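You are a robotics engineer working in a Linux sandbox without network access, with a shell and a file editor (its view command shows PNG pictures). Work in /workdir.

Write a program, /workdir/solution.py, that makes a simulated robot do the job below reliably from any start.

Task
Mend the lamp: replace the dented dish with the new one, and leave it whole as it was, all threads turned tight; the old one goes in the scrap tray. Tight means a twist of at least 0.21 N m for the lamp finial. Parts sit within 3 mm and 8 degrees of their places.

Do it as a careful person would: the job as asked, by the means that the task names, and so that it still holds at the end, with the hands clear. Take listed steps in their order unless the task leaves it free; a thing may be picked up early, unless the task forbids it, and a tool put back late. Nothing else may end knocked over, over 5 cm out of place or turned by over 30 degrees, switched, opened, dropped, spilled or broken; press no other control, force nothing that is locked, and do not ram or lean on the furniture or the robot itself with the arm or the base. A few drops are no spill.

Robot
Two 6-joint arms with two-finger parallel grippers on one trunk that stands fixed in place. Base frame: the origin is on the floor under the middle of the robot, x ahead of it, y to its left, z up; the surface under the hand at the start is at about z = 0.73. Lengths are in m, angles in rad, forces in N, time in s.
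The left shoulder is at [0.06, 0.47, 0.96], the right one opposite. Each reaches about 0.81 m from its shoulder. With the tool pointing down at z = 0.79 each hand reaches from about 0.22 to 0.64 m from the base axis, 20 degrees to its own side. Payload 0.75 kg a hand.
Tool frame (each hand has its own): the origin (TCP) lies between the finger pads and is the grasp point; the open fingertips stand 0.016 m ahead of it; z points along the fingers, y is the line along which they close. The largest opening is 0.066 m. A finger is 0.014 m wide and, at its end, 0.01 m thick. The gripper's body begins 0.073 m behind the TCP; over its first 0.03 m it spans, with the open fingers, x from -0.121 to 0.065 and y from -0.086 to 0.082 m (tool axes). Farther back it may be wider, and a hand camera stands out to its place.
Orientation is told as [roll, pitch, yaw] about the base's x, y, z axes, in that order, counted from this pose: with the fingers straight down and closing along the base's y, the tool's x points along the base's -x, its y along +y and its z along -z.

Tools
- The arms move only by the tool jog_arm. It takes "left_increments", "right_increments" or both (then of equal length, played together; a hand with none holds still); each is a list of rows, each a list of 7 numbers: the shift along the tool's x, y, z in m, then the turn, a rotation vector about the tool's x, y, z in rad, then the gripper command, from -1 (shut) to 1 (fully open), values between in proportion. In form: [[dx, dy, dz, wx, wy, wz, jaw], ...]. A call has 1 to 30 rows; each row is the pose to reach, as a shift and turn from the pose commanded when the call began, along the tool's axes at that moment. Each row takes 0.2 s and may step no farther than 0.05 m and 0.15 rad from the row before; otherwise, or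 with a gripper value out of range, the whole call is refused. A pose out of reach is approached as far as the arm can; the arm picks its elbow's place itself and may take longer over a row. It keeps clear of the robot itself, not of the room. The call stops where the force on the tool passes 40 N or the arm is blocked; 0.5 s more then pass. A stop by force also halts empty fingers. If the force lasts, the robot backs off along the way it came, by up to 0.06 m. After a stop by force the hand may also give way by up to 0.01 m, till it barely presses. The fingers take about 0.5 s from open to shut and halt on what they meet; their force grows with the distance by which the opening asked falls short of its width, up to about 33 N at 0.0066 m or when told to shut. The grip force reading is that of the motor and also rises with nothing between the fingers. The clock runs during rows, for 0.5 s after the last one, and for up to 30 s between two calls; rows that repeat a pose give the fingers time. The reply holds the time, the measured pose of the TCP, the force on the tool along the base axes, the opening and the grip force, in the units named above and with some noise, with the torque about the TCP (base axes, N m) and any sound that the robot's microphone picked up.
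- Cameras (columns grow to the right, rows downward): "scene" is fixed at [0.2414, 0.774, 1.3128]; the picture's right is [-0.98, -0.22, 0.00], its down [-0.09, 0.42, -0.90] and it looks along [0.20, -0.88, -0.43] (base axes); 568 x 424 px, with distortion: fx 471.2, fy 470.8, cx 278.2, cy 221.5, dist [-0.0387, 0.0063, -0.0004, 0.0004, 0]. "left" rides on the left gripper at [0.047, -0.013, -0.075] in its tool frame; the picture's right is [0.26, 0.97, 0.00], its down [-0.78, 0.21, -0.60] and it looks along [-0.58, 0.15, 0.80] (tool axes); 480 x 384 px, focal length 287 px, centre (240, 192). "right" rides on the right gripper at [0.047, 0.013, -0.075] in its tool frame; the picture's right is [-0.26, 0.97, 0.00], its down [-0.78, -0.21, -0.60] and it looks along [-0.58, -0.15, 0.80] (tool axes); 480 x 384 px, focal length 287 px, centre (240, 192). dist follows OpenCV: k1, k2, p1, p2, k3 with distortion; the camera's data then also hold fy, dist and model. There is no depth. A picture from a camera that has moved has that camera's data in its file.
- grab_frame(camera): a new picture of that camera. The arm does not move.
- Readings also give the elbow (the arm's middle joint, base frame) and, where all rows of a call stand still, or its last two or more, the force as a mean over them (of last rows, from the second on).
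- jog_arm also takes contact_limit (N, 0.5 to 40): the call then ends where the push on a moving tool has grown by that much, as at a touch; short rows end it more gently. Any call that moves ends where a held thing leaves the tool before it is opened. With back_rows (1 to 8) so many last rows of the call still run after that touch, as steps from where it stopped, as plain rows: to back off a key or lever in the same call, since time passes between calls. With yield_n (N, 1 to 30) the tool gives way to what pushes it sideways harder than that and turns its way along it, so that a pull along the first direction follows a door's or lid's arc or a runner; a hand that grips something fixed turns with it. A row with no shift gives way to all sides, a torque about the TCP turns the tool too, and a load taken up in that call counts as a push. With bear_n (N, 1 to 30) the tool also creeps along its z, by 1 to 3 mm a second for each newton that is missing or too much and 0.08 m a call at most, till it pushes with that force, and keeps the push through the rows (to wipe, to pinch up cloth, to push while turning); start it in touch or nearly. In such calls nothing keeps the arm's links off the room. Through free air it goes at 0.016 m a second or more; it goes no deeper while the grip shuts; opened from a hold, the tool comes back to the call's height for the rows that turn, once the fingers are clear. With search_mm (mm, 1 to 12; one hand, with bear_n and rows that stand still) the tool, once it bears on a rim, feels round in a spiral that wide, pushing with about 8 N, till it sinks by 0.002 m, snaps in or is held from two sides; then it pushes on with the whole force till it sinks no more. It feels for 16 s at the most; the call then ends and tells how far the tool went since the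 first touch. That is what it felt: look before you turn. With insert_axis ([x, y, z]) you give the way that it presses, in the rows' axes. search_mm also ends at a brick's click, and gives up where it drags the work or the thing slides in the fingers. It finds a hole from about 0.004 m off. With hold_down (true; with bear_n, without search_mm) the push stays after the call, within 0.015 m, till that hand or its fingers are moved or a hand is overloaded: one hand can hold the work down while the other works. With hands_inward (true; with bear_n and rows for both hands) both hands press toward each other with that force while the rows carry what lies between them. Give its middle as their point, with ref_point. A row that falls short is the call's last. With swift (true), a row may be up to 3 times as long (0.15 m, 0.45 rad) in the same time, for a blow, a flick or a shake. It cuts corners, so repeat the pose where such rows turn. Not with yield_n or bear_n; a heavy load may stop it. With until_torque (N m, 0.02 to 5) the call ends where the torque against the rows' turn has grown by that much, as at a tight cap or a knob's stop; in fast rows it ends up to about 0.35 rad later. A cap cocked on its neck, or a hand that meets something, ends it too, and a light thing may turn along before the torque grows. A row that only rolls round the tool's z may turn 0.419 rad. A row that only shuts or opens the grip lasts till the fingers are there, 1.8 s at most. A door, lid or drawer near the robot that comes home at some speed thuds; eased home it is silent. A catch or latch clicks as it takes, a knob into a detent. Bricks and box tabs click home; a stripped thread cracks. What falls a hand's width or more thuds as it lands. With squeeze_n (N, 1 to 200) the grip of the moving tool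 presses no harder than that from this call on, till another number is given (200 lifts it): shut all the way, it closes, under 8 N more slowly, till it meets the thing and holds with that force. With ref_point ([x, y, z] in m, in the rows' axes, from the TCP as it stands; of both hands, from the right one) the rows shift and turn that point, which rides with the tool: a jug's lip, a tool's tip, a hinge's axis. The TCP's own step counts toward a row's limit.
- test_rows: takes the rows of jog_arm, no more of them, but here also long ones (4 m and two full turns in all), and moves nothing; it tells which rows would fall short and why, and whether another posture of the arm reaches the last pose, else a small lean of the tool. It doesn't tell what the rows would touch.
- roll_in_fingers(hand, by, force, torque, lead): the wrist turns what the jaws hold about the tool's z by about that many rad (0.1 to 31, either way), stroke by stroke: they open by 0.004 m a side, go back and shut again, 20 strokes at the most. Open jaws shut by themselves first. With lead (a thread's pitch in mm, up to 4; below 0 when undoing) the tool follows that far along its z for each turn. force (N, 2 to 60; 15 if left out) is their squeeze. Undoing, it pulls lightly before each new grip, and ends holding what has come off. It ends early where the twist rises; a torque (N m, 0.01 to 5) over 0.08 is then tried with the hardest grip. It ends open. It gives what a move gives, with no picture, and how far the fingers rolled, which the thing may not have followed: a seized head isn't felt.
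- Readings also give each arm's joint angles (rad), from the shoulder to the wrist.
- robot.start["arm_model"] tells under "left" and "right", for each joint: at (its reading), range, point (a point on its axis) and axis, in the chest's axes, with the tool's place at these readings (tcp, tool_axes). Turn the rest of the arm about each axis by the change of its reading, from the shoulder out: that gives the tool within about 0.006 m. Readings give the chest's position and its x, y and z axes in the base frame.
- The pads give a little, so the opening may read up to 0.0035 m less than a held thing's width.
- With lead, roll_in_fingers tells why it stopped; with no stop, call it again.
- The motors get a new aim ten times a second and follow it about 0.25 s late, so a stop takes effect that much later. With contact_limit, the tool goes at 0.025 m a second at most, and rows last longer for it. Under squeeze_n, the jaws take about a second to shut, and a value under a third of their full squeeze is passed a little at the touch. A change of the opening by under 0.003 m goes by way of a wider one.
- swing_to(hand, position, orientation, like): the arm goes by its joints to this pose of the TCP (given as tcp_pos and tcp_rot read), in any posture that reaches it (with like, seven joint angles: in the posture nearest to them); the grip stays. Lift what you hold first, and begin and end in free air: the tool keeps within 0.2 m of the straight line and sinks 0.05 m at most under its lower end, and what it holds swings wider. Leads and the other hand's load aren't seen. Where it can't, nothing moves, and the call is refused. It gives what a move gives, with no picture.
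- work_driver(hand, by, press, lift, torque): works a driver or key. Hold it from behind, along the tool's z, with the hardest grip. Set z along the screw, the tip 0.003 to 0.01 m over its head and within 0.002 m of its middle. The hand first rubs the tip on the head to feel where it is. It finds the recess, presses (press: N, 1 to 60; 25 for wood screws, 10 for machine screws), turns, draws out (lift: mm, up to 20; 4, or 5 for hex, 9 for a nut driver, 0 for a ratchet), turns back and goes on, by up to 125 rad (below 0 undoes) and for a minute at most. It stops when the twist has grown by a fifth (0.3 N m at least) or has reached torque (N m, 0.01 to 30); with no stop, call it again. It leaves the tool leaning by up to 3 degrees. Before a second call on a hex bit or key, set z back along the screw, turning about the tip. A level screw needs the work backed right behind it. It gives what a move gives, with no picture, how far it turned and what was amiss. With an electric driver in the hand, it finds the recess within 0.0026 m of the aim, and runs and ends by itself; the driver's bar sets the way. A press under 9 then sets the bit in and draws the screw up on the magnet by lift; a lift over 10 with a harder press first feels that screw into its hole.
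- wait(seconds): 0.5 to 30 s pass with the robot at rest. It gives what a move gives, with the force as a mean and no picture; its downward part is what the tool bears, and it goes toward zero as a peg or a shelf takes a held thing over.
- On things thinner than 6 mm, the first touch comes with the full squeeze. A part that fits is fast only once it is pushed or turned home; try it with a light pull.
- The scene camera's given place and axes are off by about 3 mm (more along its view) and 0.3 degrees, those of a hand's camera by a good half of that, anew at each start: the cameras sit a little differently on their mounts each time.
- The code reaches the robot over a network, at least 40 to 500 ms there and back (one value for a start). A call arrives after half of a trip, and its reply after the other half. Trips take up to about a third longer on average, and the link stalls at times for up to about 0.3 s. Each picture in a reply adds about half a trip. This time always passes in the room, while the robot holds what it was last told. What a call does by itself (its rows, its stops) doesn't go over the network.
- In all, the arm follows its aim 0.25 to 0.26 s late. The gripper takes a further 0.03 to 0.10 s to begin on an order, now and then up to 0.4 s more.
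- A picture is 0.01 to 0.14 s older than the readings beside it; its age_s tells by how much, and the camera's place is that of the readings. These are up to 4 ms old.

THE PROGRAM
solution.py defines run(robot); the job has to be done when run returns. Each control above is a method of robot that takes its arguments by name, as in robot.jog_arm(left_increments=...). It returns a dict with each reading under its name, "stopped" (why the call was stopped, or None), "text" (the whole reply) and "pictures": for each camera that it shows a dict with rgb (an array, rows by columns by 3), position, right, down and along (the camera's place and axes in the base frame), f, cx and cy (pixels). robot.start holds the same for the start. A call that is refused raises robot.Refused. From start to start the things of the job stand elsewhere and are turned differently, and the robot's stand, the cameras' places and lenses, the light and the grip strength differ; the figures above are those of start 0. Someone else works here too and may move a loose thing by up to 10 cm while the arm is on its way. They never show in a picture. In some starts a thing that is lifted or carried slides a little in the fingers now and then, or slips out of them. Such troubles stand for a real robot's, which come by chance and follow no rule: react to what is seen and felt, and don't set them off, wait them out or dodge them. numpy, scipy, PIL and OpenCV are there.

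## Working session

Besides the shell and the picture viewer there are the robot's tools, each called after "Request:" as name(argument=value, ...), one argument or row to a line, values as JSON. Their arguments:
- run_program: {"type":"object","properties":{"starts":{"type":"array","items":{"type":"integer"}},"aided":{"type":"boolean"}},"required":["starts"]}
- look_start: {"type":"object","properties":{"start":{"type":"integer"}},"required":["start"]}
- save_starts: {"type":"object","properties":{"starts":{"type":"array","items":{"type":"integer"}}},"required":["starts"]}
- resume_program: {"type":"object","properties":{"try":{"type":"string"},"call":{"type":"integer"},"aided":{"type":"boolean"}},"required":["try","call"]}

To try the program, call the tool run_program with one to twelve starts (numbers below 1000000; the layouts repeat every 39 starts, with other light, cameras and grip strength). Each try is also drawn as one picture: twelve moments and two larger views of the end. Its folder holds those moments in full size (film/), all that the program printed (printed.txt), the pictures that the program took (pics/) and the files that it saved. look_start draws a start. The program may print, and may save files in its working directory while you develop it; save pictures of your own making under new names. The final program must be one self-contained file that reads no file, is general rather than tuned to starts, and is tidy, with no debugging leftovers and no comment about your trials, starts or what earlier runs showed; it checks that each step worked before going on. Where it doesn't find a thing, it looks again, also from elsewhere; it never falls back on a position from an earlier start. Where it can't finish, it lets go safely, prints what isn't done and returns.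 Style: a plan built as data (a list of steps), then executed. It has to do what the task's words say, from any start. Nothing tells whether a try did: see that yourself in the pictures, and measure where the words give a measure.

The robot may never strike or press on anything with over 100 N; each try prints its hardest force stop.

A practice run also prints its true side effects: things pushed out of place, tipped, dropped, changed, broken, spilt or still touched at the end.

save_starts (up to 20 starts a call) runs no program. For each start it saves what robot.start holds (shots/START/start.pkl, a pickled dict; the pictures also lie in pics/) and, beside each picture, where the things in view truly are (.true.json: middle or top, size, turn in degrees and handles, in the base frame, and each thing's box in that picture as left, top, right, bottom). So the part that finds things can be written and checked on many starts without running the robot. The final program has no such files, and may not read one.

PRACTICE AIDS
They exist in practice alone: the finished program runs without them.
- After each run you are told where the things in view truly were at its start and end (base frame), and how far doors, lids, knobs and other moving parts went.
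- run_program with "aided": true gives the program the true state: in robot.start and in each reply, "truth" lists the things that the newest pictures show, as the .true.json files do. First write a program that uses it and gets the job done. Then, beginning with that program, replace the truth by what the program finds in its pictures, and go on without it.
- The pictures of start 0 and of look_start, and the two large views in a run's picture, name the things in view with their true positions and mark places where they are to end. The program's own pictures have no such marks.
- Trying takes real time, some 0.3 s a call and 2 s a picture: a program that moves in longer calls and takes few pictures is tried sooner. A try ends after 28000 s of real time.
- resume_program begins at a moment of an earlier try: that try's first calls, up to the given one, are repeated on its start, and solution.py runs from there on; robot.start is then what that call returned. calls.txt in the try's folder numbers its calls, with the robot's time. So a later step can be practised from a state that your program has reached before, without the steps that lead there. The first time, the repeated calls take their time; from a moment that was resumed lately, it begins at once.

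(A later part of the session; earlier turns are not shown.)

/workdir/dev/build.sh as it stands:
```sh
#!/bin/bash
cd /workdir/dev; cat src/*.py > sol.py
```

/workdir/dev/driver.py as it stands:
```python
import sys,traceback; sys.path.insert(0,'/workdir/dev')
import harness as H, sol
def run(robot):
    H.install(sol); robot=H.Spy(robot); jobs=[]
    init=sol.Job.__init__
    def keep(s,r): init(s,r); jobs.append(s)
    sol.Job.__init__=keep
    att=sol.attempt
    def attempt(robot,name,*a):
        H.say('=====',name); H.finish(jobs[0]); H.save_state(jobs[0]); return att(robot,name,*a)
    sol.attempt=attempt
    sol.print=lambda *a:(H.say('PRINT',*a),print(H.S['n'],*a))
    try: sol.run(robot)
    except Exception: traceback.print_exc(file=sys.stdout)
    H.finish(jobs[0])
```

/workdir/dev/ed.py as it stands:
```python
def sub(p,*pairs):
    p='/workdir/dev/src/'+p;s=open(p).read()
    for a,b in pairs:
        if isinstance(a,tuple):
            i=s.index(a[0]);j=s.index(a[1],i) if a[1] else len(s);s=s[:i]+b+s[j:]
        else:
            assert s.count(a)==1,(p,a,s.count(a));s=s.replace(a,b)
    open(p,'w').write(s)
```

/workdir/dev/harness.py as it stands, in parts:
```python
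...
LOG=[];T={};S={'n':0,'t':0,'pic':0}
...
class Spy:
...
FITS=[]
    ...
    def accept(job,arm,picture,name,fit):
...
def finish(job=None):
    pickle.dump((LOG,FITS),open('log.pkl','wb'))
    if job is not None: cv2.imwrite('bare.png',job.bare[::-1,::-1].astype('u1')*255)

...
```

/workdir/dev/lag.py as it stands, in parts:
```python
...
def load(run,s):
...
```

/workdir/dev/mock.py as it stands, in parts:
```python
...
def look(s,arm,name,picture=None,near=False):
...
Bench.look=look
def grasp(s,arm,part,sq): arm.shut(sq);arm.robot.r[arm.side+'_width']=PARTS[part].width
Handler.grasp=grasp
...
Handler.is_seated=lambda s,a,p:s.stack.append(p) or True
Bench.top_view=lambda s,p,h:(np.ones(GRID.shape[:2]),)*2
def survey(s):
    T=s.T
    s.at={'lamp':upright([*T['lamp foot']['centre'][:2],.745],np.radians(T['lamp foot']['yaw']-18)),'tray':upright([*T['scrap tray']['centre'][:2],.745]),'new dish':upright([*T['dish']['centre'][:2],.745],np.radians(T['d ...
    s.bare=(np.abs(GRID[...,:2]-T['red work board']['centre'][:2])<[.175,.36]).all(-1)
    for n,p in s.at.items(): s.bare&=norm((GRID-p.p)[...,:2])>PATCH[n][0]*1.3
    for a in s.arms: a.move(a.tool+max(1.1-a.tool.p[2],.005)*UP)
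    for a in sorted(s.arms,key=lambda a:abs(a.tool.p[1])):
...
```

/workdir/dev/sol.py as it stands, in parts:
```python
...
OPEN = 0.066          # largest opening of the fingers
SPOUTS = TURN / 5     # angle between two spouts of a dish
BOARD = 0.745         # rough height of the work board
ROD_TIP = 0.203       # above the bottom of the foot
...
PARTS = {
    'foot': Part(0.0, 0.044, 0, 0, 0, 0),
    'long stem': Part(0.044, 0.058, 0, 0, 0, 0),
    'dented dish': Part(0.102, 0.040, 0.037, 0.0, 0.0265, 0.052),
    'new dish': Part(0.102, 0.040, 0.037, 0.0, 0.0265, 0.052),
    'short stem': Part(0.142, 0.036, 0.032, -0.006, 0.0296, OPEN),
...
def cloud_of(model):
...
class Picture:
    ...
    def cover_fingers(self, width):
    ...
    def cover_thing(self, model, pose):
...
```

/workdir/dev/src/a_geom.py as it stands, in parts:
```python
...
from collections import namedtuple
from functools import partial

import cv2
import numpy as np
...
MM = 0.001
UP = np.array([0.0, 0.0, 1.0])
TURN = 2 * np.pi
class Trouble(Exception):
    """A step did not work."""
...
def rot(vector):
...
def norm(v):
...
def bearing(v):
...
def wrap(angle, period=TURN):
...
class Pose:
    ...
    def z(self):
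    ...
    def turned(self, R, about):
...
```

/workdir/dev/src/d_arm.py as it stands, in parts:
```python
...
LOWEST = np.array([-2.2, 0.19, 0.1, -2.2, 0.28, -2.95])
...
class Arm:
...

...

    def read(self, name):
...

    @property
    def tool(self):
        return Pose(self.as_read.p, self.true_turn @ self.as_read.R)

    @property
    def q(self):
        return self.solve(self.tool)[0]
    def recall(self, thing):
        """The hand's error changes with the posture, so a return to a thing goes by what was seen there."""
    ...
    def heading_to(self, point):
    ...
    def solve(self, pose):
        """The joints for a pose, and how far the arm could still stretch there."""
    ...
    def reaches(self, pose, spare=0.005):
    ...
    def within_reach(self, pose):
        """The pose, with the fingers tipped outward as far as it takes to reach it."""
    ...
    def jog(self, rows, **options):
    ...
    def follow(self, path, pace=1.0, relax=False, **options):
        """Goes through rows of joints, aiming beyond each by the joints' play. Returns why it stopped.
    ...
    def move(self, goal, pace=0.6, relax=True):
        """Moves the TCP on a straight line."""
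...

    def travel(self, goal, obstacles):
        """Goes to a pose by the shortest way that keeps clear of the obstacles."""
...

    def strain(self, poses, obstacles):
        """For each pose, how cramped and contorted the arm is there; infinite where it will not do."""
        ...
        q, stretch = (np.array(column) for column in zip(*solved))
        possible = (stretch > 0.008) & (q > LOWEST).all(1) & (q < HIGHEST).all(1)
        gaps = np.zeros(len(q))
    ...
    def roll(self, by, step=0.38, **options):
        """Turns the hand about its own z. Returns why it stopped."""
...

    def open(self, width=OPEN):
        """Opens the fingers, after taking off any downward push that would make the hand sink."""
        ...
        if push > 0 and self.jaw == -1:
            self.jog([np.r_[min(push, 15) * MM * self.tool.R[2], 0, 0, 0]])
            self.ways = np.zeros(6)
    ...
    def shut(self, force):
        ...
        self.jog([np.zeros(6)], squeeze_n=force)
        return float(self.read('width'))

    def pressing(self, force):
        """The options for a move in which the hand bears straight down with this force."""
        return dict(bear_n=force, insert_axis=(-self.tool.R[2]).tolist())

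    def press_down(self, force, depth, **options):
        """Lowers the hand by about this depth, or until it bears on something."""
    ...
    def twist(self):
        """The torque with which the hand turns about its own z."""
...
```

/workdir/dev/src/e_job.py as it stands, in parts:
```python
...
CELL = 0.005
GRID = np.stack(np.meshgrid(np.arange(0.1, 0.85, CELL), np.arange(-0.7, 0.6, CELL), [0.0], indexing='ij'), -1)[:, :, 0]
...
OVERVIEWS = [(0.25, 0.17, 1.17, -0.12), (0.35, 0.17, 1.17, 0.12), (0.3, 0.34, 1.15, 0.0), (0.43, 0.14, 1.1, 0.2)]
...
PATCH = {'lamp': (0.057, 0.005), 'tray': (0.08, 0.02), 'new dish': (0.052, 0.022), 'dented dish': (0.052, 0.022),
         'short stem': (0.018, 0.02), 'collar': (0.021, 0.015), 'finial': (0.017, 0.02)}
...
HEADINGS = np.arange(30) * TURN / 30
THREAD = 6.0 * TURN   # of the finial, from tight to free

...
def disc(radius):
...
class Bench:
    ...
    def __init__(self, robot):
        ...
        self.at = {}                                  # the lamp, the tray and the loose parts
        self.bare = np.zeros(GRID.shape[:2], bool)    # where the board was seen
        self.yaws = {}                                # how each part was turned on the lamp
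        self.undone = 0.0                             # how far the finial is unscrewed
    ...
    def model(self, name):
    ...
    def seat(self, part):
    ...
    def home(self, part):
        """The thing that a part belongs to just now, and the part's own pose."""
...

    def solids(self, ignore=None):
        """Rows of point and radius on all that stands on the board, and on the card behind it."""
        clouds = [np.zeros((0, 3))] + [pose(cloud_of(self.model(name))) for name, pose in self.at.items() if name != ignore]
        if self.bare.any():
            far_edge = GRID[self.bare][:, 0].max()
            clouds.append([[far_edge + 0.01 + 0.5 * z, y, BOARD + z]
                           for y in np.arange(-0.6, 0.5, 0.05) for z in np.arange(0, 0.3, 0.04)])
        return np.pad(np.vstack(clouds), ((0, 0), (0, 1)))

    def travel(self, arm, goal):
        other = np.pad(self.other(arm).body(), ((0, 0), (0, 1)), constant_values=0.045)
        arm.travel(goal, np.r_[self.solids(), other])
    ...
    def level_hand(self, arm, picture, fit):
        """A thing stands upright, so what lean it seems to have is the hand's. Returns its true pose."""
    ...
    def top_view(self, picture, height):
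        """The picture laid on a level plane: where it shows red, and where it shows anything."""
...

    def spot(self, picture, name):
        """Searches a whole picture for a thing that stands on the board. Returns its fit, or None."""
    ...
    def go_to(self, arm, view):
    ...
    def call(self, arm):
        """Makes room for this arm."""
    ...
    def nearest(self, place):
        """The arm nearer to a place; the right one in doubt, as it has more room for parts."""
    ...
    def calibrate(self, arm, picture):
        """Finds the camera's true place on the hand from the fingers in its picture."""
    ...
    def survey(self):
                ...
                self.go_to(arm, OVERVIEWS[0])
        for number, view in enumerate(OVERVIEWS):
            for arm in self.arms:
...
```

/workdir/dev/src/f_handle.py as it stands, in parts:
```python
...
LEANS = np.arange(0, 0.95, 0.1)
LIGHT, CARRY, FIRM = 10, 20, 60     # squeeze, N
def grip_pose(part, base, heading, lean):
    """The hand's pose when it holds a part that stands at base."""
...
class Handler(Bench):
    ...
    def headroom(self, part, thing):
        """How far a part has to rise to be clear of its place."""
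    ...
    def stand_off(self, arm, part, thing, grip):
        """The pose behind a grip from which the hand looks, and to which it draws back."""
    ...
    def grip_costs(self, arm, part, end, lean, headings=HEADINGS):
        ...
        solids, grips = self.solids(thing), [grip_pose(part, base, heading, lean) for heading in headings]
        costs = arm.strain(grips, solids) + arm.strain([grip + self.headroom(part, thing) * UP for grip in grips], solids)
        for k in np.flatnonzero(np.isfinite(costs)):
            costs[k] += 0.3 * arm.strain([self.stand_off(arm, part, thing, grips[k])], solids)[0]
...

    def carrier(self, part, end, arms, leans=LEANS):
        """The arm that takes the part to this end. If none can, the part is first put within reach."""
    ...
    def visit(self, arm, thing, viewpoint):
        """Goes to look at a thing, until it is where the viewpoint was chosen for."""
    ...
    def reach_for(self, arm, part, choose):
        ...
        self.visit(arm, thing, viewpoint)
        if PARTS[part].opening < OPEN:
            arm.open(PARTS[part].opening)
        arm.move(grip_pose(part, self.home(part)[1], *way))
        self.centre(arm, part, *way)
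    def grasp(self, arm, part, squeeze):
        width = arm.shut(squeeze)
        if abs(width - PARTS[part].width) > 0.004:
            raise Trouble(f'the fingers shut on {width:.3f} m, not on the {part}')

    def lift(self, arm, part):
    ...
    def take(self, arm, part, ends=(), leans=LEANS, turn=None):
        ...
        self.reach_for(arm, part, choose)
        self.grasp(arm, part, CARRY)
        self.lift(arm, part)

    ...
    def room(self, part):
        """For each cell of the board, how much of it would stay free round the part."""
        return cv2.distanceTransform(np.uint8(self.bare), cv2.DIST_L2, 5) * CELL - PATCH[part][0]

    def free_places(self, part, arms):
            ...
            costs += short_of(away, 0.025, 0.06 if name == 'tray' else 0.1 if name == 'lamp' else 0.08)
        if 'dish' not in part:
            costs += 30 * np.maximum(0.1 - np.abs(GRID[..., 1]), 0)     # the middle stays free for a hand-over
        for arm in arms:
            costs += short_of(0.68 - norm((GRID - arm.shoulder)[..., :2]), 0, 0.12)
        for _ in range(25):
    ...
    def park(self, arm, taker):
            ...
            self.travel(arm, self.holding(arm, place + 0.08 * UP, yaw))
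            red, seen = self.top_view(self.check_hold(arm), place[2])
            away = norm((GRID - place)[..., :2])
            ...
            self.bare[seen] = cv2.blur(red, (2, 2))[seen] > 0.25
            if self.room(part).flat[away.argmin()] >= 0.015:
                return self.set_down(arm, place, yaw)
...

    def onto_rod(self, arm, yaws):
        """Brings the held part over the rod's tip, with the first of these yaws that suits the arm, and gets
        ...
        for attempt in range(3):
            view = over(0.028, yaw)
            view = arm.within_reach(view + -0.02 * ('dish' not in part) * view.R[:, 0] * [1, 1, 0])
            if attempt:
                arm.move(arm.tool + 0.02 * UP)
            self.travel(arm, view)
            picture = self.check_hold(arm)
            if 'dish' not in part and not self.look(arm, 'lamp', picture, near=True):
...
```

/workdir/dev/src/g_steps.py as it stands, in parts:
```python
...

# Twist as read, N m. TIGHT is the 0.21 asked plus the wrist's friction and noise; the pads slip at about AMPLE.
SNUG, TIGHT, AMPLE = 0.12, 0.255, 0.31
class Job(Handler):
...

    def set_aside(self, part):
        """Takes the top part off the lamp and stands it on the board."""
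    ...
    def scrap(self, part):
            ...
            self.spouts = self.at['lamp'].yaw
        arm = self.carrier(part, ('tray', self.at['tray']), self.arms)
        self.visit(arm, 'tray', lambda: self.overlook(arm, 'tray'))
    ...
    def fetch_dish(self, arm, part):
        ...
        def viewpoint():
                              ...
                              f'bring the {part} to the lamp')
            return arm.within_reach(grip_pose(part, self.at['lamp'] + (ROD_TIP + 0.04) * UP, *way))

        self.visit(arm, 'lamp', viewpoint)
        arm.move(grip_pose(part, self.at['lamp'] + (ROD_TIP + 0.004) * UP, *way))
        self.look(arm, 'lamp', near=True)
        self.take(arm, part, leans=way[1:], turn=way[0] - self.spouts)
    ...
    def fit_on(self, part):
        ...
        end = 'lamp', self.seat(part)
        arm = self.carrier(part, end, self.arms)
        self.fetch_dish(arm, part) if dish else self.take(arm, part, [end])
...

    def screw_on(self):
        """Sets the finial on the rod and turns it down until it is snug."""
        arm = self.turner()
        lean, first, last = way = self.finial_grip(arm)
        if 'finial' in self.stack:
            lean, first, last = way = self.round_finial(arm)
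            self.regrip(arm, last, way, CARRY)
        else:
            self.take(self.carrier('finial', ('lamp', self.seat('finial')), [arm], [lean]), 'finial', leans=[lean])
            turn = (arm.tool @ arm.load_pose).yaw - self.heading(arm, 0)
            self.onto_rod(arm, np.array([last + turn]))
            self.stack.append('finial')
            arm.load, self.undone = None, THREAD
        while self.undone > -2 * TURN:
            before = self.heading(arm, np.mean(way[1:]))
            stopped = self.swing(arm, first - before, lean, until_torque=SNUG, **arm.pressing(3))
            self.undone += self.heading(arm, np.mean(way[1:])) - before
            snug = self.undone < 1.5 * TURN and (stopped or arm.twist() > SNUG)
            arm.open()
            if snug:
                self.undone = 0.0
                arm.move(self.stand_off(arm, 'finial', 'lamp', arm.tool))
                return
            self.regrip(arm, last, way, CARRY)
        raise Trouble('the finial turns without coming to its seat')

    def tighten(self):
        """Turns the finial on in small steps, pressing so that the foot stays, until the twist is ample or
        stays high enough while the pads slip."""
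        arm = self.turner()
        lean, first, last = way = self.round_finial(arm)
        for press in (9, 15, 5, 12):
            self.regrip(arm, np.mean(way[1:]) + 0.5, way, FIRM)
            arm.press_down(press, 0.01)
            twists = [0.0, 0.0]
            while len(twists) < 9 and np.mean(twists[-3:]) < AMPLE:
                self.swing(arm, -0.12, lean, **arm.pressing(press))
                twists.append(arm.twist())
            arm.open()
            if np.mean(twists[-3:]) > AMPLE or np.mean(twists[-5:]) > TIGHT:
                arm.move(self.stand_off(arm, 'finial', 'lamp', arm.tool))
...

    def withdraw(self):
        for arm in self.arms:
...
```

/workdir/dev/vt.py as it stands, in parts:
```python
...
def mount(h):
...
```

```bash
cd /workdir/dev; cp -r src src_bak2; cat > /tmp/e1.py <<'EOF'
from ed import sub
sub('d_arm.py',
("min(push, 15) * MM * self.tool.R[2]","min(push, 15) * MM * self.as_read.R[2]"),
("insert_axis=(-self.tool.R[2]).tolist()","insert_axis=(-self.as_read.R[2]).tolist()"),
("def strain(self, poses, obstacles):","def strain(self, poses, obstacles, spare=0.005):"),
("(stretch > 0.008) & (q > LOWEST)","(stretch > spare) & (q > LOWEST)"),
("""    def open(self, width=OPEN):""",'''    def nudge(self, by, axis, **options):
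        """A small turn about an upright axis, with no allowance for play, which would drag a held thing."""
        shift = (rot(by * UP) - np.eye(3)) @ (self.tool.p - axis)
        self.jog([np.r_[shift @ self.as_read.R, by * self.tool.R[2]]], **options)

    def open(self, width=OPEN):'''),
("""    @property
    def q(self):""","""    @property
    def lean(self):
        return np.arccos(min(-self.tool.z[2], 1))

    @property
    def q(self):"""),
)
sub('e_job.py',
("THREAD = 6.0 * TURN ","THREAD = 6.2 * TURN "),
("""        self.bare = np.zeros(GRID.shape[:2], bool)    # where the board was seen
""","""        self.board = np.zeros(GRID.shape[:2], np.uint8)
        self.taken = np.zeros_like(self.board)        # where something unknown lies on the board
"""),
(("    def solids(self","    def travel("),'''    def solids(self, ignore=None):
        """Rows of point and radius on all that stands on the board, the card behind it and the robot's deck."""
        across = np.arange(-0.6, 0.6, 0.04)
        clouds = [[[0.165, y, z] for y in across for z in (0.77, 0.82)]]
        clouds += [pose(cloud_of(self.model(name))) for name, pose in self.at.items() if name != ignore]
        if self.board.any():
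            far_edge = GRID[self.board > 0][:, 0].max()
            clouds.append([[far_edge + 0.01 + 0.5 * z, y, BOARD + z] for y in across for z in np.arange(0, 0.3, 0.04)])
        return np.pad(np.vstack(clouds), ((0, 0), (0, 1)))

'''),
("""    def spot(self, picture, name):""",'''    def board_view(self, picture):
        """Where the picture shows the bare board, and where it shows something that is not a known thing."""
        for name, pose in self.at.items():
            picture.cover_thing(self.model(name), pose)
        red, seen = self.top_view(picture, BOARD)
        return [cv2.morphologyEx(np.uint8(kind * seen), cv2.MORPH_OPEN, np.uint8(disc(size)))
                for kind, size in ((red > 0.6, 0.01), (red < 0.25, 0.005))]

    def spot(self, picture, name):'''),
(("        for number, view in enumerate(OVERVIEWS):",None),'''        pictures = []
        for view in OVERVIEWS:
            if len(pictures) >= 4 and all(merits.values()):
                break
            for arm in self.arms:
                self.go_to(arm, view)
                picture = arm.picture(covered=False)
                pictures.append(picture)
                self.calibrate(arm, picture)
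                picture.cover_fingers(OPEN)
                for name in merits:
                    fit = self.spot(picture, name)
                    if fit and fit.merit > merits[name]:
                        merits[name] = fit.merit
                        self.accept(arm, picture, name, fit)
                    elif fit:
                        self.level_hand(arm, picture, fit)
        if not all(merits.values()):
            raise Trouble('not found: ' + ', '.join(name for name in merits if not merits[name]))
        bare, other = np.max([self.board_view(picture) for picture in pictures], axis=0)
        _, patches, sizes, _ = cv2.connectedComponentsWithStats(bare)
        bare *= sizes[patches, cv2.CC_STAT_AREA] * CELL ** 2 > 0.01
        cv2.fillConvexPoly(self.board, cv2.convexHull(cv2.findNonZero(bare)), 1)
        self.taken = other * (1 - bare)
'''),
)
sub('f_handle.py',
("""        costs = arm.strain(grips, solids) + arm.strain([grip + self.headroom(part, thing) * UP for grip in grips], solids)
""","""        costs = sum(arm.strain([grip + rise * UP for grip in grips], solids, 0.015) for rise in (0, self.headroom(part, thing)))
"""),
("""    def carrier(self, part, end, arms, leans=LEANS):""","""    def carrier(self, part, end, arms, leans):"""),
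("""        if PARTS[part].opening < OPEN:
            arm.open(PARTS[part].opening)
        arm.move(grip_pose(part, self.home(part)[1], *way))""","""        if PARTS[part].opening < OPEN:
            arm.open(PARTS[part].opening)
        arm.move(grip_pose(part, self.home(part)[1], *way))"""),
("np.uint8(self.bare), cv2.DIST_L2","self.board * (1 - self.taken), cv2.DIST_L2"),
("""        if 'dish' not in part:
            costs += 30 * np.maximum(0.1 - np.abs(GRID[..., 1]), 0)     # the middle stays free for a hand-over
""","""        if 'dish' not in part:
            for _, hand_over in islice(self.free_places('new dish', self.arms), 1):
                costs += 30 * np.maximum(0.15 - norm((GRID - hand_over)[..., :2]), 0)
"""),
(("            red, seen = self.top_view(self.check_hold(arm), place[2])","            if self.room(part)"),"""            bare, other = self.board_view(self.check_hold(arm))
            away = norm((GRID - place)[..., :2])
            self.taken = np.where(away < 0.12, np.maximum(self.taken, other) * (1 - bare), self.taken)
"""),
("""    def onto_rod(self, arm, yaws):""",'''    def rod_view(self, arm, pose):
        """The pose, shifted level so that the camera sees the rod between the picture's edge and the fingers."""
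        to_rod = self.at['lamp'].p + (ROD_TIP - 0.06) * UP - pose(arm.mount.p)
        sight, ahead = pose.R @ [-0.16, 0, 1], np.cross(pose.R[:, 1], UP)
        return arm.within_reach(pose + ahead * ((to_rod - sight * to_rod[2] / sight[2]) @ ahead))

    def onto_rod(self, arm, yaws):'''),
("""            view = over(0.028, yaw)
            view = arm.within_reach(view + -0.02 * ('dish' not in part) * view.R[:, 0] * [1, 1, 0])
            if attempt:
                arm.move(arm.tool + 0.02 * UP)
            self.travel(arm, view)
""","""            if attempt:
                arm.move(arm.tool + 0.02 * UP)
            self.travel(arm, arm.within_reach(over(0.028, yaw)) if 'dish' in part else self.rod_view(arm, over(0.028, yaw)))
"""),
)
sub('a_geom.py',("from functools import partial\n","from functools import partial\nfrom itertools import islice\n"))
sub('g_steps.py',
(("# Twist as read","    def set_aside("),'''# Twist as read, N m: where the finial meets its seat, and where it is nearly as tight as asked.
SNUG, STIFF = 0.12, 0.19
NUDGE = 0.08          # a step in tightening


class Job(Handler):
    def __init__(self, robot):
        super().__init__(robot)
        self.spouts = 0.0       # which way the dented dish pointed
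        self.lean = 0.0         # of the hand that turns the finial

    def turner(self):
        return self.call(self.nearest(self.at['lamp'].p))

    @property
    def sweep(self):
        """Half of a stroke. An upright hand rolls; a leaning one has to swing round the lamp."""
        return 0.8 if self.lean else 2.75

    def outward(self, arm):
        return arm.heading_to(self.at['lamp'].p)

    def swung(self, arm):
        """How far the hand is turned from the middle of a stroke."""
        return wrap(bearing(arm.tool.R[:, 1]) - TURN / 4 - self.outward(arm))

    def choose_lean(self, arm, least=0.0, spare=0.022):
        """The hand leans no more than it takes to have some stretch to spare all through a stroke."""
        base = self.at['lamp'] + (ROD_TIP + 0.006) * UP
        for self.lean in [lean for lean in (0.0, *np.arange(0.12, 0.8, 0.04)) if lean >= least]:
            headings = self.outward(arm) + self.sweep * np.array([-1, 0, 1])
            if all(arm.reaches(grip_pose('finial', base, heading, self.lean), spare) for heading in headings):
                return self.lean
        raise Trouble('the finial is out of reach')

    def swing(self, arm, by, **options):
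        """Turns the hand about the lamp's axis, anticlockwise from above. Returns why it stopped."""
        if not self.lean:
            return arm.roll(-by, **options)
        start, axis = arm.tool, self.at['lamp'].p
        angles = np.linspace(0, by, int(abs(by) / 0.08) + 2)[1:]
        return arm.follow([arm.solve(start.turned(rot(angle * UP), axis))[0] for angle in angles], **options)

    def round_finial(self, arm):
        self.reach_for(arm, 'finial', lambda: (self.outward(arm), self.choose_lean(arm)))

    def regrip(self, arm, start, squeeze):
        """Swings the open fingers toward this start of a stroke and grips the finial there.
        Returns how far the foot has turned since the last look."""
        yaw = self.at['lamp'].yaw
        for _ in range(3):
            self.swing(arm, np.clip(start, -self.sweep, self.sweep) - self.swung(arm))
            lean = self.lean
            if self.choose_lean(arm, lean, 0.012) and not lean:
                arm.roll(self.swung(arm) - np.clip(start, -self.sweep, self.sweep))
            self.centre(arm, 'finial', self.outward(arm) + np.clip(start, -self.sweep, self.sweep), self.lean)
            if self.grasp(arm, 'finial', squeeze):
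                spun = wrap(self.at['lamp'].yaw - yaw, SPOUTS)
                self.undone -= spun * bool(self.undone)
                return spun
            arm.open()
        raise Trouble('the fingers get no hold on the finial')

    def unscrew(self, arm):
        """Unscrews the finial, stroke by stroke, and lifts it off with a grip too light to lift the lamp."""
        self.round_finial(arm)
        for press in (8, 12, 16) * (not self.undone):
            self.regrip(arm, -np.pi, FIRM)
            arm.press_down(press, 0.01)
            self.swing(arm, 1.2, **arm.pressing(press))
            self.undone = 1.2 * (arm.twist() > -STIFF)
            arm.open()
            if self.undone:
                break
        if not self.undone:
            raise Trouble('the finial does not come loose')
        goal = max(THREAD + 1.2, self.undone + TURN / 2)
        while True:
            self.regrip(arm, -np.pi, CARRY)
            strokes = max(np.ceil((goal - self.undone) / (2 * self.sweep)), 1)
            by = (goal - self.undone) / strokes
            self.undone += by
            self.swing(arm, by, **arm.pressing(3) if self.undone < THREAD - 1.5 else {})
            if strokes == 1:
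                break
            arm.open()
        arm.shut(LIGHT)
        self.lift(arm, 'finial')
        if not arm.holds('finial'):
            arm.load = None
            raise Trouble('the finial is still on its thread')
        arm.shut(CARRY)

'''),
("arm = self.carrier(part, ('tray', self.at['tray']), self.arms)","arm = self.carrier(part, ('tray', self.at['tray']), self.arms, LEANS)"),
("""            return arm.within_reach(grip_pose(part, self.at['lamp'] + (ROD_TIP + 0.04) * UP, *way))

        self.visit(arm, 'lamp', viewpoint)
        arm.move(grip_pose(part, self.at['lamp'] + (ROD_TIP + 0.004) * UP, *way))
""","""            return self.rod_view(arm, grip_pose(part, self.at['lamp'] + (ROD_TIP + 0.04) * UP, *way))

        self.visit(arm, 'lamp', viewpoint)
        arm.move(self.rod_view(arm, grip_pose(part, self.at['lamp'] + (ROD_TIP + 0.004) * UP, *way)))
"""),
("arm = self.carrier(part, end, self.arms)","arm = self.carrier(part, end, self.arms, LEANS[:6])"),
(("    def screw_on(self):","    def withdraw(self):"),'''    def screw_on(self):
        """Sets the finial on the rod and turns it down until it is snug."""
        arm = self.turner()
        if 'finial' in self.stack:
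            self.round_finial(arm)
            self.regrip(arm, np.pi, CARRY)
        else:
            arm.recall('lamp')
            leans = [self.choose_lean(arm)]
            self.take(self.carrier('finial', ('lamp', self.seat('finial')), [arm], leans), 'finial', leans=leans)
            turn = (arm.tool @ arm.load_pose).yaw - self.swung(arm)
            self.onto_rod(arm, np.array([turn + self.sweep]))
            if abs(arm.lean - self.lean) > 0.07:
                raise Trouble('the finial has slid in the fingers')
            self.stack.append('finial')
            arm.load, self.undone = None, THREAD
        while self.undone > -2 * TURN:
            before = self.swung(arm)
            stopped = self.swing(arm, -self.sweep - before, until_torque=SNUG, **arm.pressing(3))
            self.undone += self.swung(arm) - before
            snug = self.undone < TURN and (stopped or arm.twist() > 1.3 * SNUG)
            arm.open()
            if snug:
                self.undone = 0.0
                arm.move(self.stand_off(arm, 'finial', 'lamp', arm.tool))
                return
            self.regrip(arm, np.pi, CARRY)
        raise Trouble('the finial turns without coming to its seat')

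    def tighten(self):
        """Turns the finial on in small steps, pressing so that the foot stays, until it has gone so far
        against a stiff twist that the pads slip, which they do at well over the twist asked."""
        arm = self.turner()
        self.round_finial(arm)
        self.regrip(arm, 0.6, FIRM)
        gone, press = 0.0, 8
        for _ in range(10):
            arm.press_down(press, 0.01)
            stiff = []
            while len(stiff) < 15 and sum(stiff) < 6:
                arm.nudge(-NUDGE, self.at['lamp'].p, **arm.pressing(press))
                stiff.append(arm.twist() > STIFF)
            arm.open()
            spun = abs(self.regrip(arm, 0.6, FIRM))
            gone = gone * any(stiff) + NUDGE * sum(stiff) - spun
            press = min(press + 4 * (spun > 0.15), 16)
            if gone > 0.7:
                arm.open()
                arm.move(self.stand_off(arm, 'finial', 'lamp', arm.tool))
                return
        raise Trouble('the finial does not get tight')

'''),
)
sub('f_handle.py',
("""        width = arm.shut(squeeze)
        if abs(width - PARTS[part].width) > 0.004:
            raise Trouble(f'the fingers shut on {width:.3f} m, not on the {part}')
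""","""        arm.shut(squeeze)
        return arm.holds(part)
"""),
("""        self.grasp(arm, part, CARRY)
""","""        if not self.grasp(arm, part, CARRY):
            raise Trouble(f'the fingers did not shut on the {part}')
"""))
sub('d_arm.py',("""        return float(self.read('width'))
""","""
    def holds(self, part):
        return abs(self.read('width') - PARTS[part].width) < 0.004
"""))
sub('../mock.py',
("arm.robot.r[arm.side+'_width']=PARTS[part].width","arm.robot.r[arm.side+'_width']=PARTS[part].width;return True"),
("Bench.top_view=lambda s,p,h:(np.ones(GRID.shape[:2]),)*2","Bench.board_view=lambda s,p:(s.board,0*s.board)"),
("    s.bare=(np.abs(GRID[...,:2]-T['red work board']['centre'][:2])<[.175,.36]).all(-1)\n    for n,p in s.at.items(): s.bare&=norm((GRID-p.p)[...,:2])>PATCH[n][0]*1.3\n","    s.board=np.uint8((np.abs(GRID[...,:2]-T['red work board']['centre'][:2])<[.175,.36]).all(-1))\n"))
sub('../harness.py',("job.bare[::-1,::-1].astype('u1')*255","(job.board*(255-128*job.taken)).astype('u1')[::-1,::-1]"))
EOF
PYTHONPATH=. python /tmp/e1.py && bash build.sh && cd /workdir && (OMP_NUM_THREADS=1 python dev/mock.py 0 2 3 16 > /tmp/m1.txt 2>&1 & OMP_NUM_THREADS=1 python dev/mock.py 35 5 8 1 > /tmp/m2.txt 2>&1; wait; cat /tmp/m1.txt /tmp/m2.txt)
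```

```text
0 ok t=525 calls=204 pics=63 cpu=30 fin:r0.00 [0.47 -0.31 gap 113] col:r0.00 [0.40 -0.40 gap 79] sho:r0.00 [0.59 -0.31 gap 80] den:l0.70 [0.51 0.16 gap -132] new:r0.10 sho:r0.00 col:r0.00 fin:r0.00
2 ok t=532 calls=206 pics=63 cpu=32 fin:l0.00 [0.46 0.08 gap 78] col:l0.00 [0.47 0.19 gap 61] sho:l0.00 [0.23 0.27 gap 33] den:l0.00 [0.35 0.31 gap -132] new:r0.50 sho:l0.00 col:l0.00 fin:l0.00
3 ok t=557 calls=211 pics=63 cpu=32 fin:r0.00 [0.48 -0.23 gap 58] col:r0.00 [0.30 -0.27 gap 45] sho:r0.00 [0.53 -0.15 gap 59] den:l0.50 [0.42 0.25 gap -132] new:r0.00 sho:r0.10 col:r0.00 fin:r0.00
16 ok t=989 calls=343 pics=97 cpu=35 fin:r0.36 [0.50 -0.17 gap 114] col:r0.30 [0.50 -0.29 gap 82] sho:r0.30 [0.38 -0.28 gap 81] den:l0.20 [0.42 0.21 gap -132] new:r0.30 sho:r0.30 col:r0.30 fin:r0.36
35 ok t=576 calls=221 pics=68 cpu=40 fin:r0.00 [0.50 -0.34 gap 83] col:r0.00 [0.31 -0.18 gap 79] sho:r0.00 [0.47 -0.41 gap 45] den:r0.00 [0.37 0.00 gap 73] den:l0.00 [0.46 0.19 gap -132] new:r0.00 sho:r0.00 col:r0.00 fin:r0.00
5 ok t=531 calls=207 pics=63 cpu=33 fin:r0.00 [0.39 -0.48 gap 77] col:r0.00 [0.29 -0.39 gap 80] sho:r0.00 [0.51 -0.21 gap 78] den:r0.40 [0.41 0.09 gap -132] new:r0.00 sho:r0.00 col:r0.00 fin:r0.00
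8 ok t=1001 calls=344 pics=97 cpu=34 fin:r0.12 [0.30 -0.15 gap 81] col:r0.10 [0.49 -0.30 gap 51] sho:r0.10 [0.30 -0.06 gap 55] den:l0.90 [0.42 0.25 gap -132] new:r0.10 sho:r0.10 col:r0.20 fin:r0.12
1 ok t=1017 calls=347 pics=97 cpu=38 fin:l0.12 [0.29 0.23 gap 37] col:l0.10 [0.26 0.13 gap 65] sho:l0.10 [0.26 0.32 gap 55] den:l0.10 [0.41 0.26 gap -132] new:r0.40 sho:l0.10 col:l0.10 fin:l0.12
```

```bash
cd /workdir/dev; cat > /tmp/e2.py <<'EOF'
from ed import sub
sub('g_steps.py',
(("        yaw = self.at['lamp'].yaw\n        for _ in range(3):","            if self.grasp(arm, 'finial', squeeze):"),"""        self.choose_lean(arm, self.lean, 0.012)
        yaw, start = self.at['lamp'].yaw, np.clip(start, -self.sweep, self.sweep)
        self.swing(arm, start - self.swung(arm))
        for _ in range(3):
            self.centre(arm, 'finial', self.outward(arm) + start, self.lean)
"""))
EOF
PYTHONPATH=. python /tmp/e2.py && bash build.sh; cat > /workdir/dev/sum.py <<'EOF'
"""summary of runs: prints, stops, end truth"""
import sys,pickle,re,numpy as np
for d in sys.argv[1:]:
    try: LOG,FITS=pickle.load(open(d+'/log.pkl','rb'))
    except Exception as e: print(d,e);continue
    T0,T={},{}
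    for n,k,kw,r in LOG:
        for t in r.get('truth',[]):
            if 'centre' in t: T0.setdefault(t['name'],t);T[t['name']]=t
    f0,f=T0.get('lamp foot'),T.get('lamp foot')
    print('==',d,'calls',len(LOG),'t %.0f'%LOG[-1][3].get('time_s',0),'walk',(np.subtract(f['centre'],f0['centre'])*1000).round()[:2] if f else '',f and f['yaw']-f0['yaw'])
    for l in open(d+'/dev.txt'):
        if 'PRINT' in l and 'is mended' not in l or 'STOP' in l and 'torque grew' not in l or 'TEXT' in l and 'sound' in l or 'MOVED' in l: print('   ',l.rstrip()[:170])
    s=open(d+'/printed.txt').read()
    if 'Traceback' in s: print(s[s.index('Traceback'):][-900:])
EOF
cd /workdir; cp dev/driver.py solution.py; OMP_NUM_THREADS=1 python dev/mock.py 8
```

```text
8 ok t=1001 calls=344 pics=97 cpu=31 fin:r0.12 [0.30 -0.15 gap 81] col:r0.10 [0.49 -0.30 gap 51] sho:r0.10 [0.30 -0.06 gap 55] den:l0.90 [0.42 0.25 gap -132] new:r0.10 sho:r0.10 col:r0.20 fin:r0.12
```

Request:
run_program(
  starts=[41,42,43,45,48,49,52,53,54,59,62,74],
  aided=true,
)

```text
start 41: the program ran to its end; ended at 810 s after 382 calls; force stops 0; side effects: none; picture: runs/025_start41/film.png
truly, at the start (base frame, m): lamp foot middle [0.306, 0.107, 0.847], turned -101.0 degrees; long stem middle [0.306, 0.107, 0.818], turned -101.0 degrees; dish middle [0.395, -0.204, 0.765], turned 179.0 degrees; short stem middle [0.306, 0.107, 0.905], turned -101.0 degrees; lotus collar middle [0.306, 0.107, 0.932], turned -101.0 degrees; lamp finial middle [0.306, 0.107, 0.967], turned -101.0 degrees; dented dish middle [0.306, 0.107, 0.867], turned -101.0 degrees; scrap tray top [0.355, 0.31, 0.749], turned -89.0 degrees; scrap tray middle [0.355, 0.31, 0.757], turned -89.0 degrees; red work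 board middle [0.343, 0.035, 0.737], turned -89.0 degrees; leaflet middle [0.655, 0.069, 0.863], turned -92.0 degrees
truly, at the end (base frame, m): lamp foot middle [0.317, 0.1, 0.847], turned -107.0 degrees; long stem middle [0.318, 0.1, 0.818], turned -108.0 degrees; dish middle [0.317, 0.1, 0.867], turned -27.0 degrees; short stem middle [0.317, 0.1, 0.905], turned -107.0 degrees; lotus collar middle [0.317, 0.1, 0.932], turned -107.0 degrees; lamp finial middle [0.317, 0.1, 0.967], turned -15.0 degrees; dented dish middle [0.357, 0.309, 0.769], turned -68.0 degrees; scrap tray top [0.356, 0.309, 0.749], turned -89.0 degrees; scrap tray middle [0.356, 0.309, 0.757], turned -89.0 degrees
382 The lamp is mended.

start 42: the program ran to its end; ended at 874 s after 399 calls; force stops 0; side effects: none; picture: runs/025_start42/film.png
truly, at the start (base frame, m): lamp foot middle [0.359, -0.101, 0.847], turned -91.0 degrees; long stem middle [0.359, -0.101, 0.818], turned -91.0 degrees; dish middle [0.398, -0.337, 0.765], turned -44.0 degrees; short stem middle [0.359, -0.101, 0.905], turned -91.0 degrees; lotus collar middle [0.359, -0.101, 0.932], turned -91.0 degrees; lamp finial middle [0.359, -0.101, 0.967], turned -91.0 degrees; dented dish middle [0.359, -0.101, 0.867], turned -91.0 degrees; scrap tray top [0.417, 0.249, 0.749], turned -90.0 degrees; red work board middle [0.402, -0.026, 0.737], turned -90.0 degrees; scrap tray middle [0.417, 0.249, 0.757], turned -90.0 degrees
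truly, at the end (base frame, m): lamp foot middle [0.36, -0.093, 0.847], turned -97.0 degrees; dented dish middle [0.413, 0.248, 0.769], turned 163.0 degrees; scrap tray top [0.417, 0.249, 0.749], turned -90.0 degrees; scrap tray middle [0.417, 0.249, 0.757], turned -90.0 degrees
399 The lamp is mended.

start 43: the program ran to its end; ended at 853 s after 404 calls; force stops 0; side effects: none; picture: runs/025_start43/film.png
truly, at the start (base frame, m): lamp foot middle [0.334, -0.052, 0.847], turned -77.0 degrees; long stem middle [0.334, -0.052, 0.818], turned -77.0 degrees; dish middle [0.329, -0.289, 0.765], turned -11.0 degrees; short stem middle [0.334, -0.052, 0.905], turned -77.0 degrees; lotus collar middle [0.334, -0.052, 0.932], turned -77.0 degrees; lamp finial middle [0.334, -0.052, 0.967], turned -77.0 degrees; dented dish middle [0.334, -0.052, 0.867], turned -77.0 degrees; scrap tray top [0.462, 0.273, 0.749], turned -90.0 degrees; red work board middle [0.444, -0.002, 0.737], turned -90.0 degrees; scrap tray middle [0.462, 0.273, 0.757], turned -90.0 degrees
truly, at the end (base frame, m): lamp foot middle [0.333, -0.04, 0.847], turned -104.0 degrees; long stem middle [0.333, -0.04, 0.818], turned -104.0 degrees; dish middle [0.333, -0.04, 0.867], turned -176.0 degrees; short stem middle [0.333, -0.04, 0.905], turned -104.0 degrees; lotus collar middle [0.333, -0.04, 0.932], turned -104.0 degrees; lamp finial middle [0.333, -0.04, 0.967], turned 46.0 degrees; dented dish middle [0.459, 0.272, 0.769], turned -41.0 degrees; scrap tray top [0.462, 0.274, 0.749], turned -90.0 degrees; scrap tray middle [0.462, 0.274, 0.757], turned -90.0 degrees
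404 The lamp is mended.

start 45: the program ran to its end; ended at 497 s after 225 calls; force stops 0; side effects: none; picture: runs/025_start45/film.png
truly, at the start (base frame, m): lamp foot middle [0.377, -0.045, 0.847], turned -137.0 degrees; long stem middle [0.377, -0.045, 0.818], turned -137.0 degrees; dish middle [0.367, -0.321, 0.765], turned -16.0 degrees; short stem middle [0.377, -0.045, 0.905], turned -137.0 degrees; lotus collar middle [0.377, -0.045, 0.932], turned -137.0 degrees; lamp finial middle [0.377, -0.045, 0.967], turned -137.0 degrees; dented dish middle [0.377, -0.045, 0.867], turned -137.0 degrees; scrap tray top [0.457, 0.255, 0.749], turned -89.0 degrees; red work board middle [0.446, -0.02, 0.737], turned -89.0 degrees; scrap tray middle [0.457, 0.255, 0.757], turned -89.0 degrees
truly, at the end (base frame, m): lamp foot middle [0.374, -0.045, 0.847], turned -134.0 degrees; long stem middle [0.374, -0.045, 0.818], turned -134.0 degrees; dish middle [0.367, -0.321, 0.765], turned -16.0 degrees; short stem middle [0.374, -0.045, 0.905], turned -134.0 degrees; lotus collar middle [0.374, -0.045, 0.932], turned -134.0 degrees; lamp finial middle [0.429, 0.089, 0.757], turned -162.0 degrees; dented dish middle [0.374, -0.045, 0.867], turned -134.0 degrees; scrap tray top [0.457, 0.255, 0.749], turned -89.0 degrees; scrap tray middle [0.457, 0.255, 0.757], turned -89.0 degrees
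120 Could not unscrew the finial: the finial slipped out of the fingers
146 Could not unscrew the finial: the finial is nowhere to be seen
171 Could not unscrew the finial: the finial is nowhere to be seen
196 Could not unscrew the finial: the finial is nowhere to be seen
221 Could not unscrew the finial: the finial is nowhere to be seen
225 Not done: unscrew the finial; take off the collar; take off the short stem; lay the dented dish in the tray; put on the new dish; put on the short stem; put on the collar; screw on the finial; tighten the finial; take the hands away

start 48: the program ran to its end; ended at 732 s after 333 calls; force stops 0; side effects: none; picture: runs/025_start48/film.png
truly, at the start (base frame, m): lamp foot middle [0.341, -0.151, 0.847], turned -81.0 degrees; long stem middle [0.341, -0.151, 0.818], turned -81.0 degrees; dish middle [0.501, -0.239, 0.765], turned 35.0 degrees; short stem middle [0.341, -0.151, 0.905], turned -81.0 degrees; lotus collar middle [0.341, -0.151, 0.932], turned -81.0 degrees; lamp finial middle [0.341, -0.151, 0.967], turned -81.0 degrees; dented dish middle [0.341, -0.151, 0.867], turned -81.0 degrees; scrap tray top [0.467, 0.149, 0.749], turned -90.0 degrees; scrap tray middle [0.467, 0.149, 0.757], turned -90.0 degrees; red work board middle [0.452, -0.126, 0.737], turned -90.0 degrees
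truly, at the end (base frame, m): lamp foot middle [0.374, -0.136, 0.847], turned -38.0 degrees; long stem middle [0.373, -0.135, 0.818], turned -39.0 degrees; dish middle [0.373, -0.135, 0.867], turned -42.0 degrees; short stem middle [0.373, -0.135, 0.905], turned -42.0 degrees; lotus collar middle [0.374, -0.135, 0.932], turned -90.0 degrees; lamp finial middle [0.553, -0.042, 0.757], turned -43.0 degrees; dented dish middle [0.464, 0.149, 0.769], turned -112.0 degrees; scrap tray top [0.467, 0.149, 0.749], turned -90.0 degrees
290 Could not screw on the finial: the fingers get no hold on the finial
300 Could not screw on the finial: the finial is not between the fingers
309 Could not screw on the finial: the finial is not between the fingers
318 Could not screw on the finial: the finial is not between the fingers
327 Could not screw on the finial: the finial is not between the fingers
333 Not done: screw on the finial; tighten the finial; take the hands away

start 49: the program ran to its end; ended at 858 s after 386 calls; force stops 0; side effects: none; picture: runs/025_start49/film.png
truly, at the start (base frame, m): lamp foot middle [0.399, -0.088, 0.847], turned -62.0 degrees; long stem middle [0.399, -0.088, 0.818], turned -62.0 degrees; dish middle [0.356, -0.273, 0.765], turned -42.0 degrees; short stem middle [0.399, -0.088, 0.905], turned -62.0 degrees; lotus collar middle [0.399, -0.088, 0.932], turned -62.0 degrees; lamp finial middle [0.399, -0.088, 0.967], turned -62.0 degrees; dented dish middle [0.399, -0.088, 0.867], turned -62.0 degrees; scrap tray top [0.456, 0.244, 0.749], turned -89.0 degrees; red work board middle [0.444, -0.031, 0.737], turned -89.0 degrees; scrap tray middle [0.456, 0.244, 0.757], turned -89.0 degrees
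truly, at the end (base frame, m): lamp foot middle [0.398, -0.071, 0.847], turned -76.0 degrees; long stem middle [0.398, -0.07, 0.818], turned -76.0 degrees; dish middle [0.398, -0.07, 0.867], turned -148.0 degrees; short stem middle [0.398, -0.07, 0.905], turned -75.0 degrees; lotus collar middle [0.398, -0.07, 0.932], turned -136.0 degrees; lamp finial middle [0.398, -0.071, 0.967], turned 85.0 degrees; dented dish middle [0.453, 0.242, 0.769], turned -170.0 degrees; scrap tray top [0.456, 0.244, 0.749], turned -89.0 degrees; scrap tray middle [0.456, 0.244, 0.757], turned -89.0 degrees
386 The lamp is mended.

start 52: the program ran to its end; ended at 881 s after 375 calls; force stops 0; side effects: none; picture: runs/025_start52/film.png
truly, at the start (base frame, m): lamp foot middle [0.398, -0.054, 0.847], turned -149.0 degrees; long stem middle [0.398, -0.054, 0.818], turned -149.0 degrees; dish middle [0.369, -0.245, 0.765], turned 149.0 degrees; short stem middle [0.398, -0.054, 0.905], turned -149.0 degrees; lotus collar middle [0.398, -0.054, 0.932], turned -149.0 degrees; lamp finial middle [0.398, -0.054, 0.967], turned -149.0 degrees; dented dish middle [0.398, -0.054, 0.867], turned -149.0 degrees; scrap tray top [0.367, 0.149, 0.749], turned -90.0 degrees; red work board middle [0.352, -0.126, 0.737], turned -90.0 degrees; scrap tray middle [0.367, 0.149, 0.757], turned -90.0 degrees; leaflet middle [0.68, -0.122, 0.863], turned -91.0 degrees
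truly, at the end (base frame, m): lamp foot middle [0.398, -0.049, 0.847], turned -156.0 degrees; long stem middle [0.398, -0.048, 0.818], turned -156.0 degrees; dish middle [0.398, -0.048, 0.867], turned -84.0 degrees; short stem middle [0.398, -0.048, 0.905], turned -156.0 degrees; lotus collar middle [0.398, -0.048, 0.932], turned -156.0 degrees; lamp finial middle [0.398, -0.049, 0.967], turned 111.0 degrees; dented dish middle [0.364, 0.148, 0.769], turned 88.0 degrees; scrap tray top [0.367, 0.149, 0.749], turned -90.0 degrees
375 The lamp is mended.

start 53: the program ran to its end; ended at 801 s after 391 calls; force stops 0; side effects: none; picture: runs/025_start53/film.png
truly, at the start (base frame, m): lamp foot middle [0.35, -0.182, 0.847], turned -55.0 degrees; long stem middle [0.35, -0.182, 0.818], turned -55.0 degrees; dish middle [0.524, -0.212, 0.765], turned 14.0 degrees; short stem middle [0.35, -0.182, 0.905], turned -55.0 degrees; lotus collar middle [0.35, -0.182, 0.932], turned -55.0 degrees; lamp finial middle [0.35, -0.182, 0.967], turned -55.0 degrees; dented dish middle [0.35, -0.182, 0.867], turned -55.0 degrees; scrap tray top [0.464, 0.167, 0.749], turned -89.0 degrees; red work board middle [0.452, -0.108, 0.737], turned -89.0 degrees; scrap tray middle [0.464, 0.167, 0.757], turned -89.0 degrees
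truly, at the end (base frame, m): lamp foot middle [0.362, -0.171, 0.847], turned -68.0 degrees; long stem middle [0.362, -0.171, 0.818], turned -68.0 degrees; dish middle [0.362, -0.17, 0.867], turned -140.0 degrees; short stem middle [0.362, -0.17, 0.905], turned -67.0 degrees; lotus collar middle [0.362, -0.17, 0.932], turned -68.0 degrees; lamp finial middle [0.362, -0.171, 0.967], turned 105.0 degrees; dented dish middle [0.459, 0.157, 0.769], turned 76.0 degrees; scrap tray top [0.464, 0.167, 0.749], turned -89.0 degrees
264 Could not screw on the finial: the finial slipped out of the fingers
391 The lamp is mended.

start 54: the program ran to its end; ended at 940 s after 391 calls; force stops 0; side effects: none; picture: runs/025_start54/film.png
truly, at the start (base frame, m): lamp foot middle [0.34, -0.048, 0.847], turned -70.0 degrees; long stem middle [0.34, -0.048, 0.818], turned -70.0 degrees; dish middle [0.455, -0.351, 0.765], turned 38.0 degrees; short stem middle [0.34, -0.048, 0.905], turned -70.0 degrees; lotus collar middle [0.34, -0.048, 0.932], turned -70.0 degrees; lamp finial middle [0.34, -0.048, 0.967], turned -70.0 degrees; dented dish middle [0.34, -0.048, 0.867], turned -70.0 degrees; scrap tray top [0.471, 0.212, 0.749], turned -91.0 degrees; red work board middle [0.453, -0.063, 0.737], turned -91.0 degrees; scrap tray middle [0.471, 0.212, 0.757], turned -91.0 degrees
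truly, at the end (base frame, m): lamp foot middle [0.345, -0.026, 0.847], turned -91.0 degrees; long stem middle [0.345, -0.025, 0.818], turned -91.0 degrees; dish middle [0.345, -0.025, 0.867], turned -91.0 degrees; short stem middle [0.345, -0.025, 0.905], turned -91.0 degrees; lotus collar middle [0.345, -0.025, 0.932], turned -91.0 degrees; lamp finial middle [0.345, -0.026, 0.967], turned 65.0 degrees; dented dish middle [0.469, 0.211, 0.769], turned -38.0 degrees; scrap tray top [0.471, 0.212, 0.749], turned -91.0 degrees
391 The lamp is mended.

start 59: the program ran to its end; ended at 878 s after 407 calls; force stops 0; side effects: none; picture: runs/025_start59/film.png
truly, at the start (base frame, m): lamp foot middle [0.418, -0.114, 0.847], turned -59.0 degrees; long stem middle [0.418, -0.114, 0.818], turned -59.0 degrees; dish middle [0.37, -0.324, 0.765], turned 77.0 degrees; short stem middle [0.418, -0.114, 0.905], turned -59.0 degrees; lotus collar middle [0.418, -0.114, 0.932], turned -59.0 degrees; lamp finial middle [0.418, -0.114, 0.967], turned -59.0 degrees; dented dish middle [0.418, -0.114, 0.867], turned -59.0 degrees; scrap tray top [0.369, 0.203, 0.749], turned -91.0 degrees; scrap tray middle [0.369, 0.203, 0.757], turned -91.0 degrees; red work board middle [0.348, -0.071, 0.737], turned -91.0 degrees
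truly, at the end (base frame, m): lamp foot middle [0.425, -0.09, 0.847], turned -81.0 degrees; long stem middle [0.426, -0.09, 0.818], turned -81.0 degrees; dish middle [0.426, -0.09, 0.867], turned -81.0 degrees; short stem middle [0.426, -0.089, 0.905], turned -58.0 degrees; lotus collar middle [0.426, -0.089, 0.932], turned -94.0 degrees; lamp finial middle [0.425, -0.09, 0.967], turned -34.0 degrees; dented dish middle [0.367, 0.203, 0.769], turned -172.0 degrees; scrap tray top [0.369, 0.204, 0.749], turned -91.0 degrees; scrap tray middle [0.369, 0.204, 0.757], turned -91.0 degrees
407 The lamp is mended.

start 62: the program ran to its end; ended at 815 s after 368 calls; force stops 0; side effects: none; picture: runs/025_start62/film.png
truly, at the start (base frame, m): lamp foot middle [0.336, -0.068, 0.847], turned -142.0 degrees; long stem middle [0.336, -0.068, 0.818], turned -142.0 degrees; dish middle [0.333, -0.232, 0.765], turned -17.0 degrees; short stem middle [0.336, -0.068, 0.905], turned -142.0 degrees; lotus collar middle [0.336, -0.068, 0.932], turned -142.0 degrees; lamp finial middle [0.336, -0.068, 0.967], turned -142.0 degrees; dented dish middle [0.336, -0.068, 0.867], turned -142.0 degrees; scrap tray top [0.368, 0.147, 0.749], turned -91.0 degrees; scrap tray middle [0.368, 0.147, 0.757], turned -91.0 degrees; red work board middle [0.349, -0.128, 0.737], turned -91.0 degrees; leaflet middle [0.655, -0.142, 0.863], turned -90.0 degrees
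truly, at the end (base frame, m): lamp foot middle [0.324, -0.048, 0.847], turned -167.0 degrees; long stem middle [0.324, -0.047, 0.818], turned -167.0 degrees; dish middle [0.324, -0.048, 0.867], turned 120.0 degrees; dented dish middle [0.362, 0.14, 0.769], turned -172.0 degrees; scrap tray top [0.369, 0.147, 0.749], turned -91.0 degrees
258 Could not screw on the finial: the finial is not between the fingers
368 The lamp is mended.

start 74: the program ran to its end; ended at 964 s after 442 calls; force stops 0; side effects: none; picture: runs/025_start74/film.png
truly, at the start (base frame, m): lamp foot middle [0.474, -0.146, 0.847], turned -82.0 degrees; long stem middle [0.474, -0.146, 0.818], turned -82.0 degrees; dish middle [0.343, -0.329, 0.765], turned 22.0 degrees; short stem middle [0.474, -0.146, 0.905], turned -82.0 degrees; lotus collar middle [0.474, -0.146, 0.932], turned -82.0 degrees; lamp finial middle [0.474, -0.146, 0.967], turned -82.0 degrees; dented dish middle [0.474, -0.146, 0.867], turned -82.0 degrees; scrap tray top [0.462, 0.186, 0.749], turned -90.0 degrees; red work board middle [0.448, -0.089, 0.737], turned -90.0 degrees; scrap tray middle [0.462, 0.186, 0.757], turned -90.0 degrees
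truly, at the end (base frame, m): lamp foot middle [0.499, -0.088, 0.847], turned -116.0 degrees; long stem middle [0.499, -0.089, 0.818], turned -116.0 degrees; dish middle [0.499, -0.088, 0.867], turned -42.0 degrees; short stem middle [0.499, -0.088, 0.905], turned -115.0 degrees; lotus collar middle [0.499, -0.088, 0.932], turned -117.0 degrees; lamp finial middle [0.499, -0.088, 0.967], turned 32.0 degrees; dented dish middle [0.462, 0.182, 0.769], turned 4.0 degrees; scrap tray top [0.463, 0.186, 0.749], turned -90.0 degrees
442 The lamp is mended.
```

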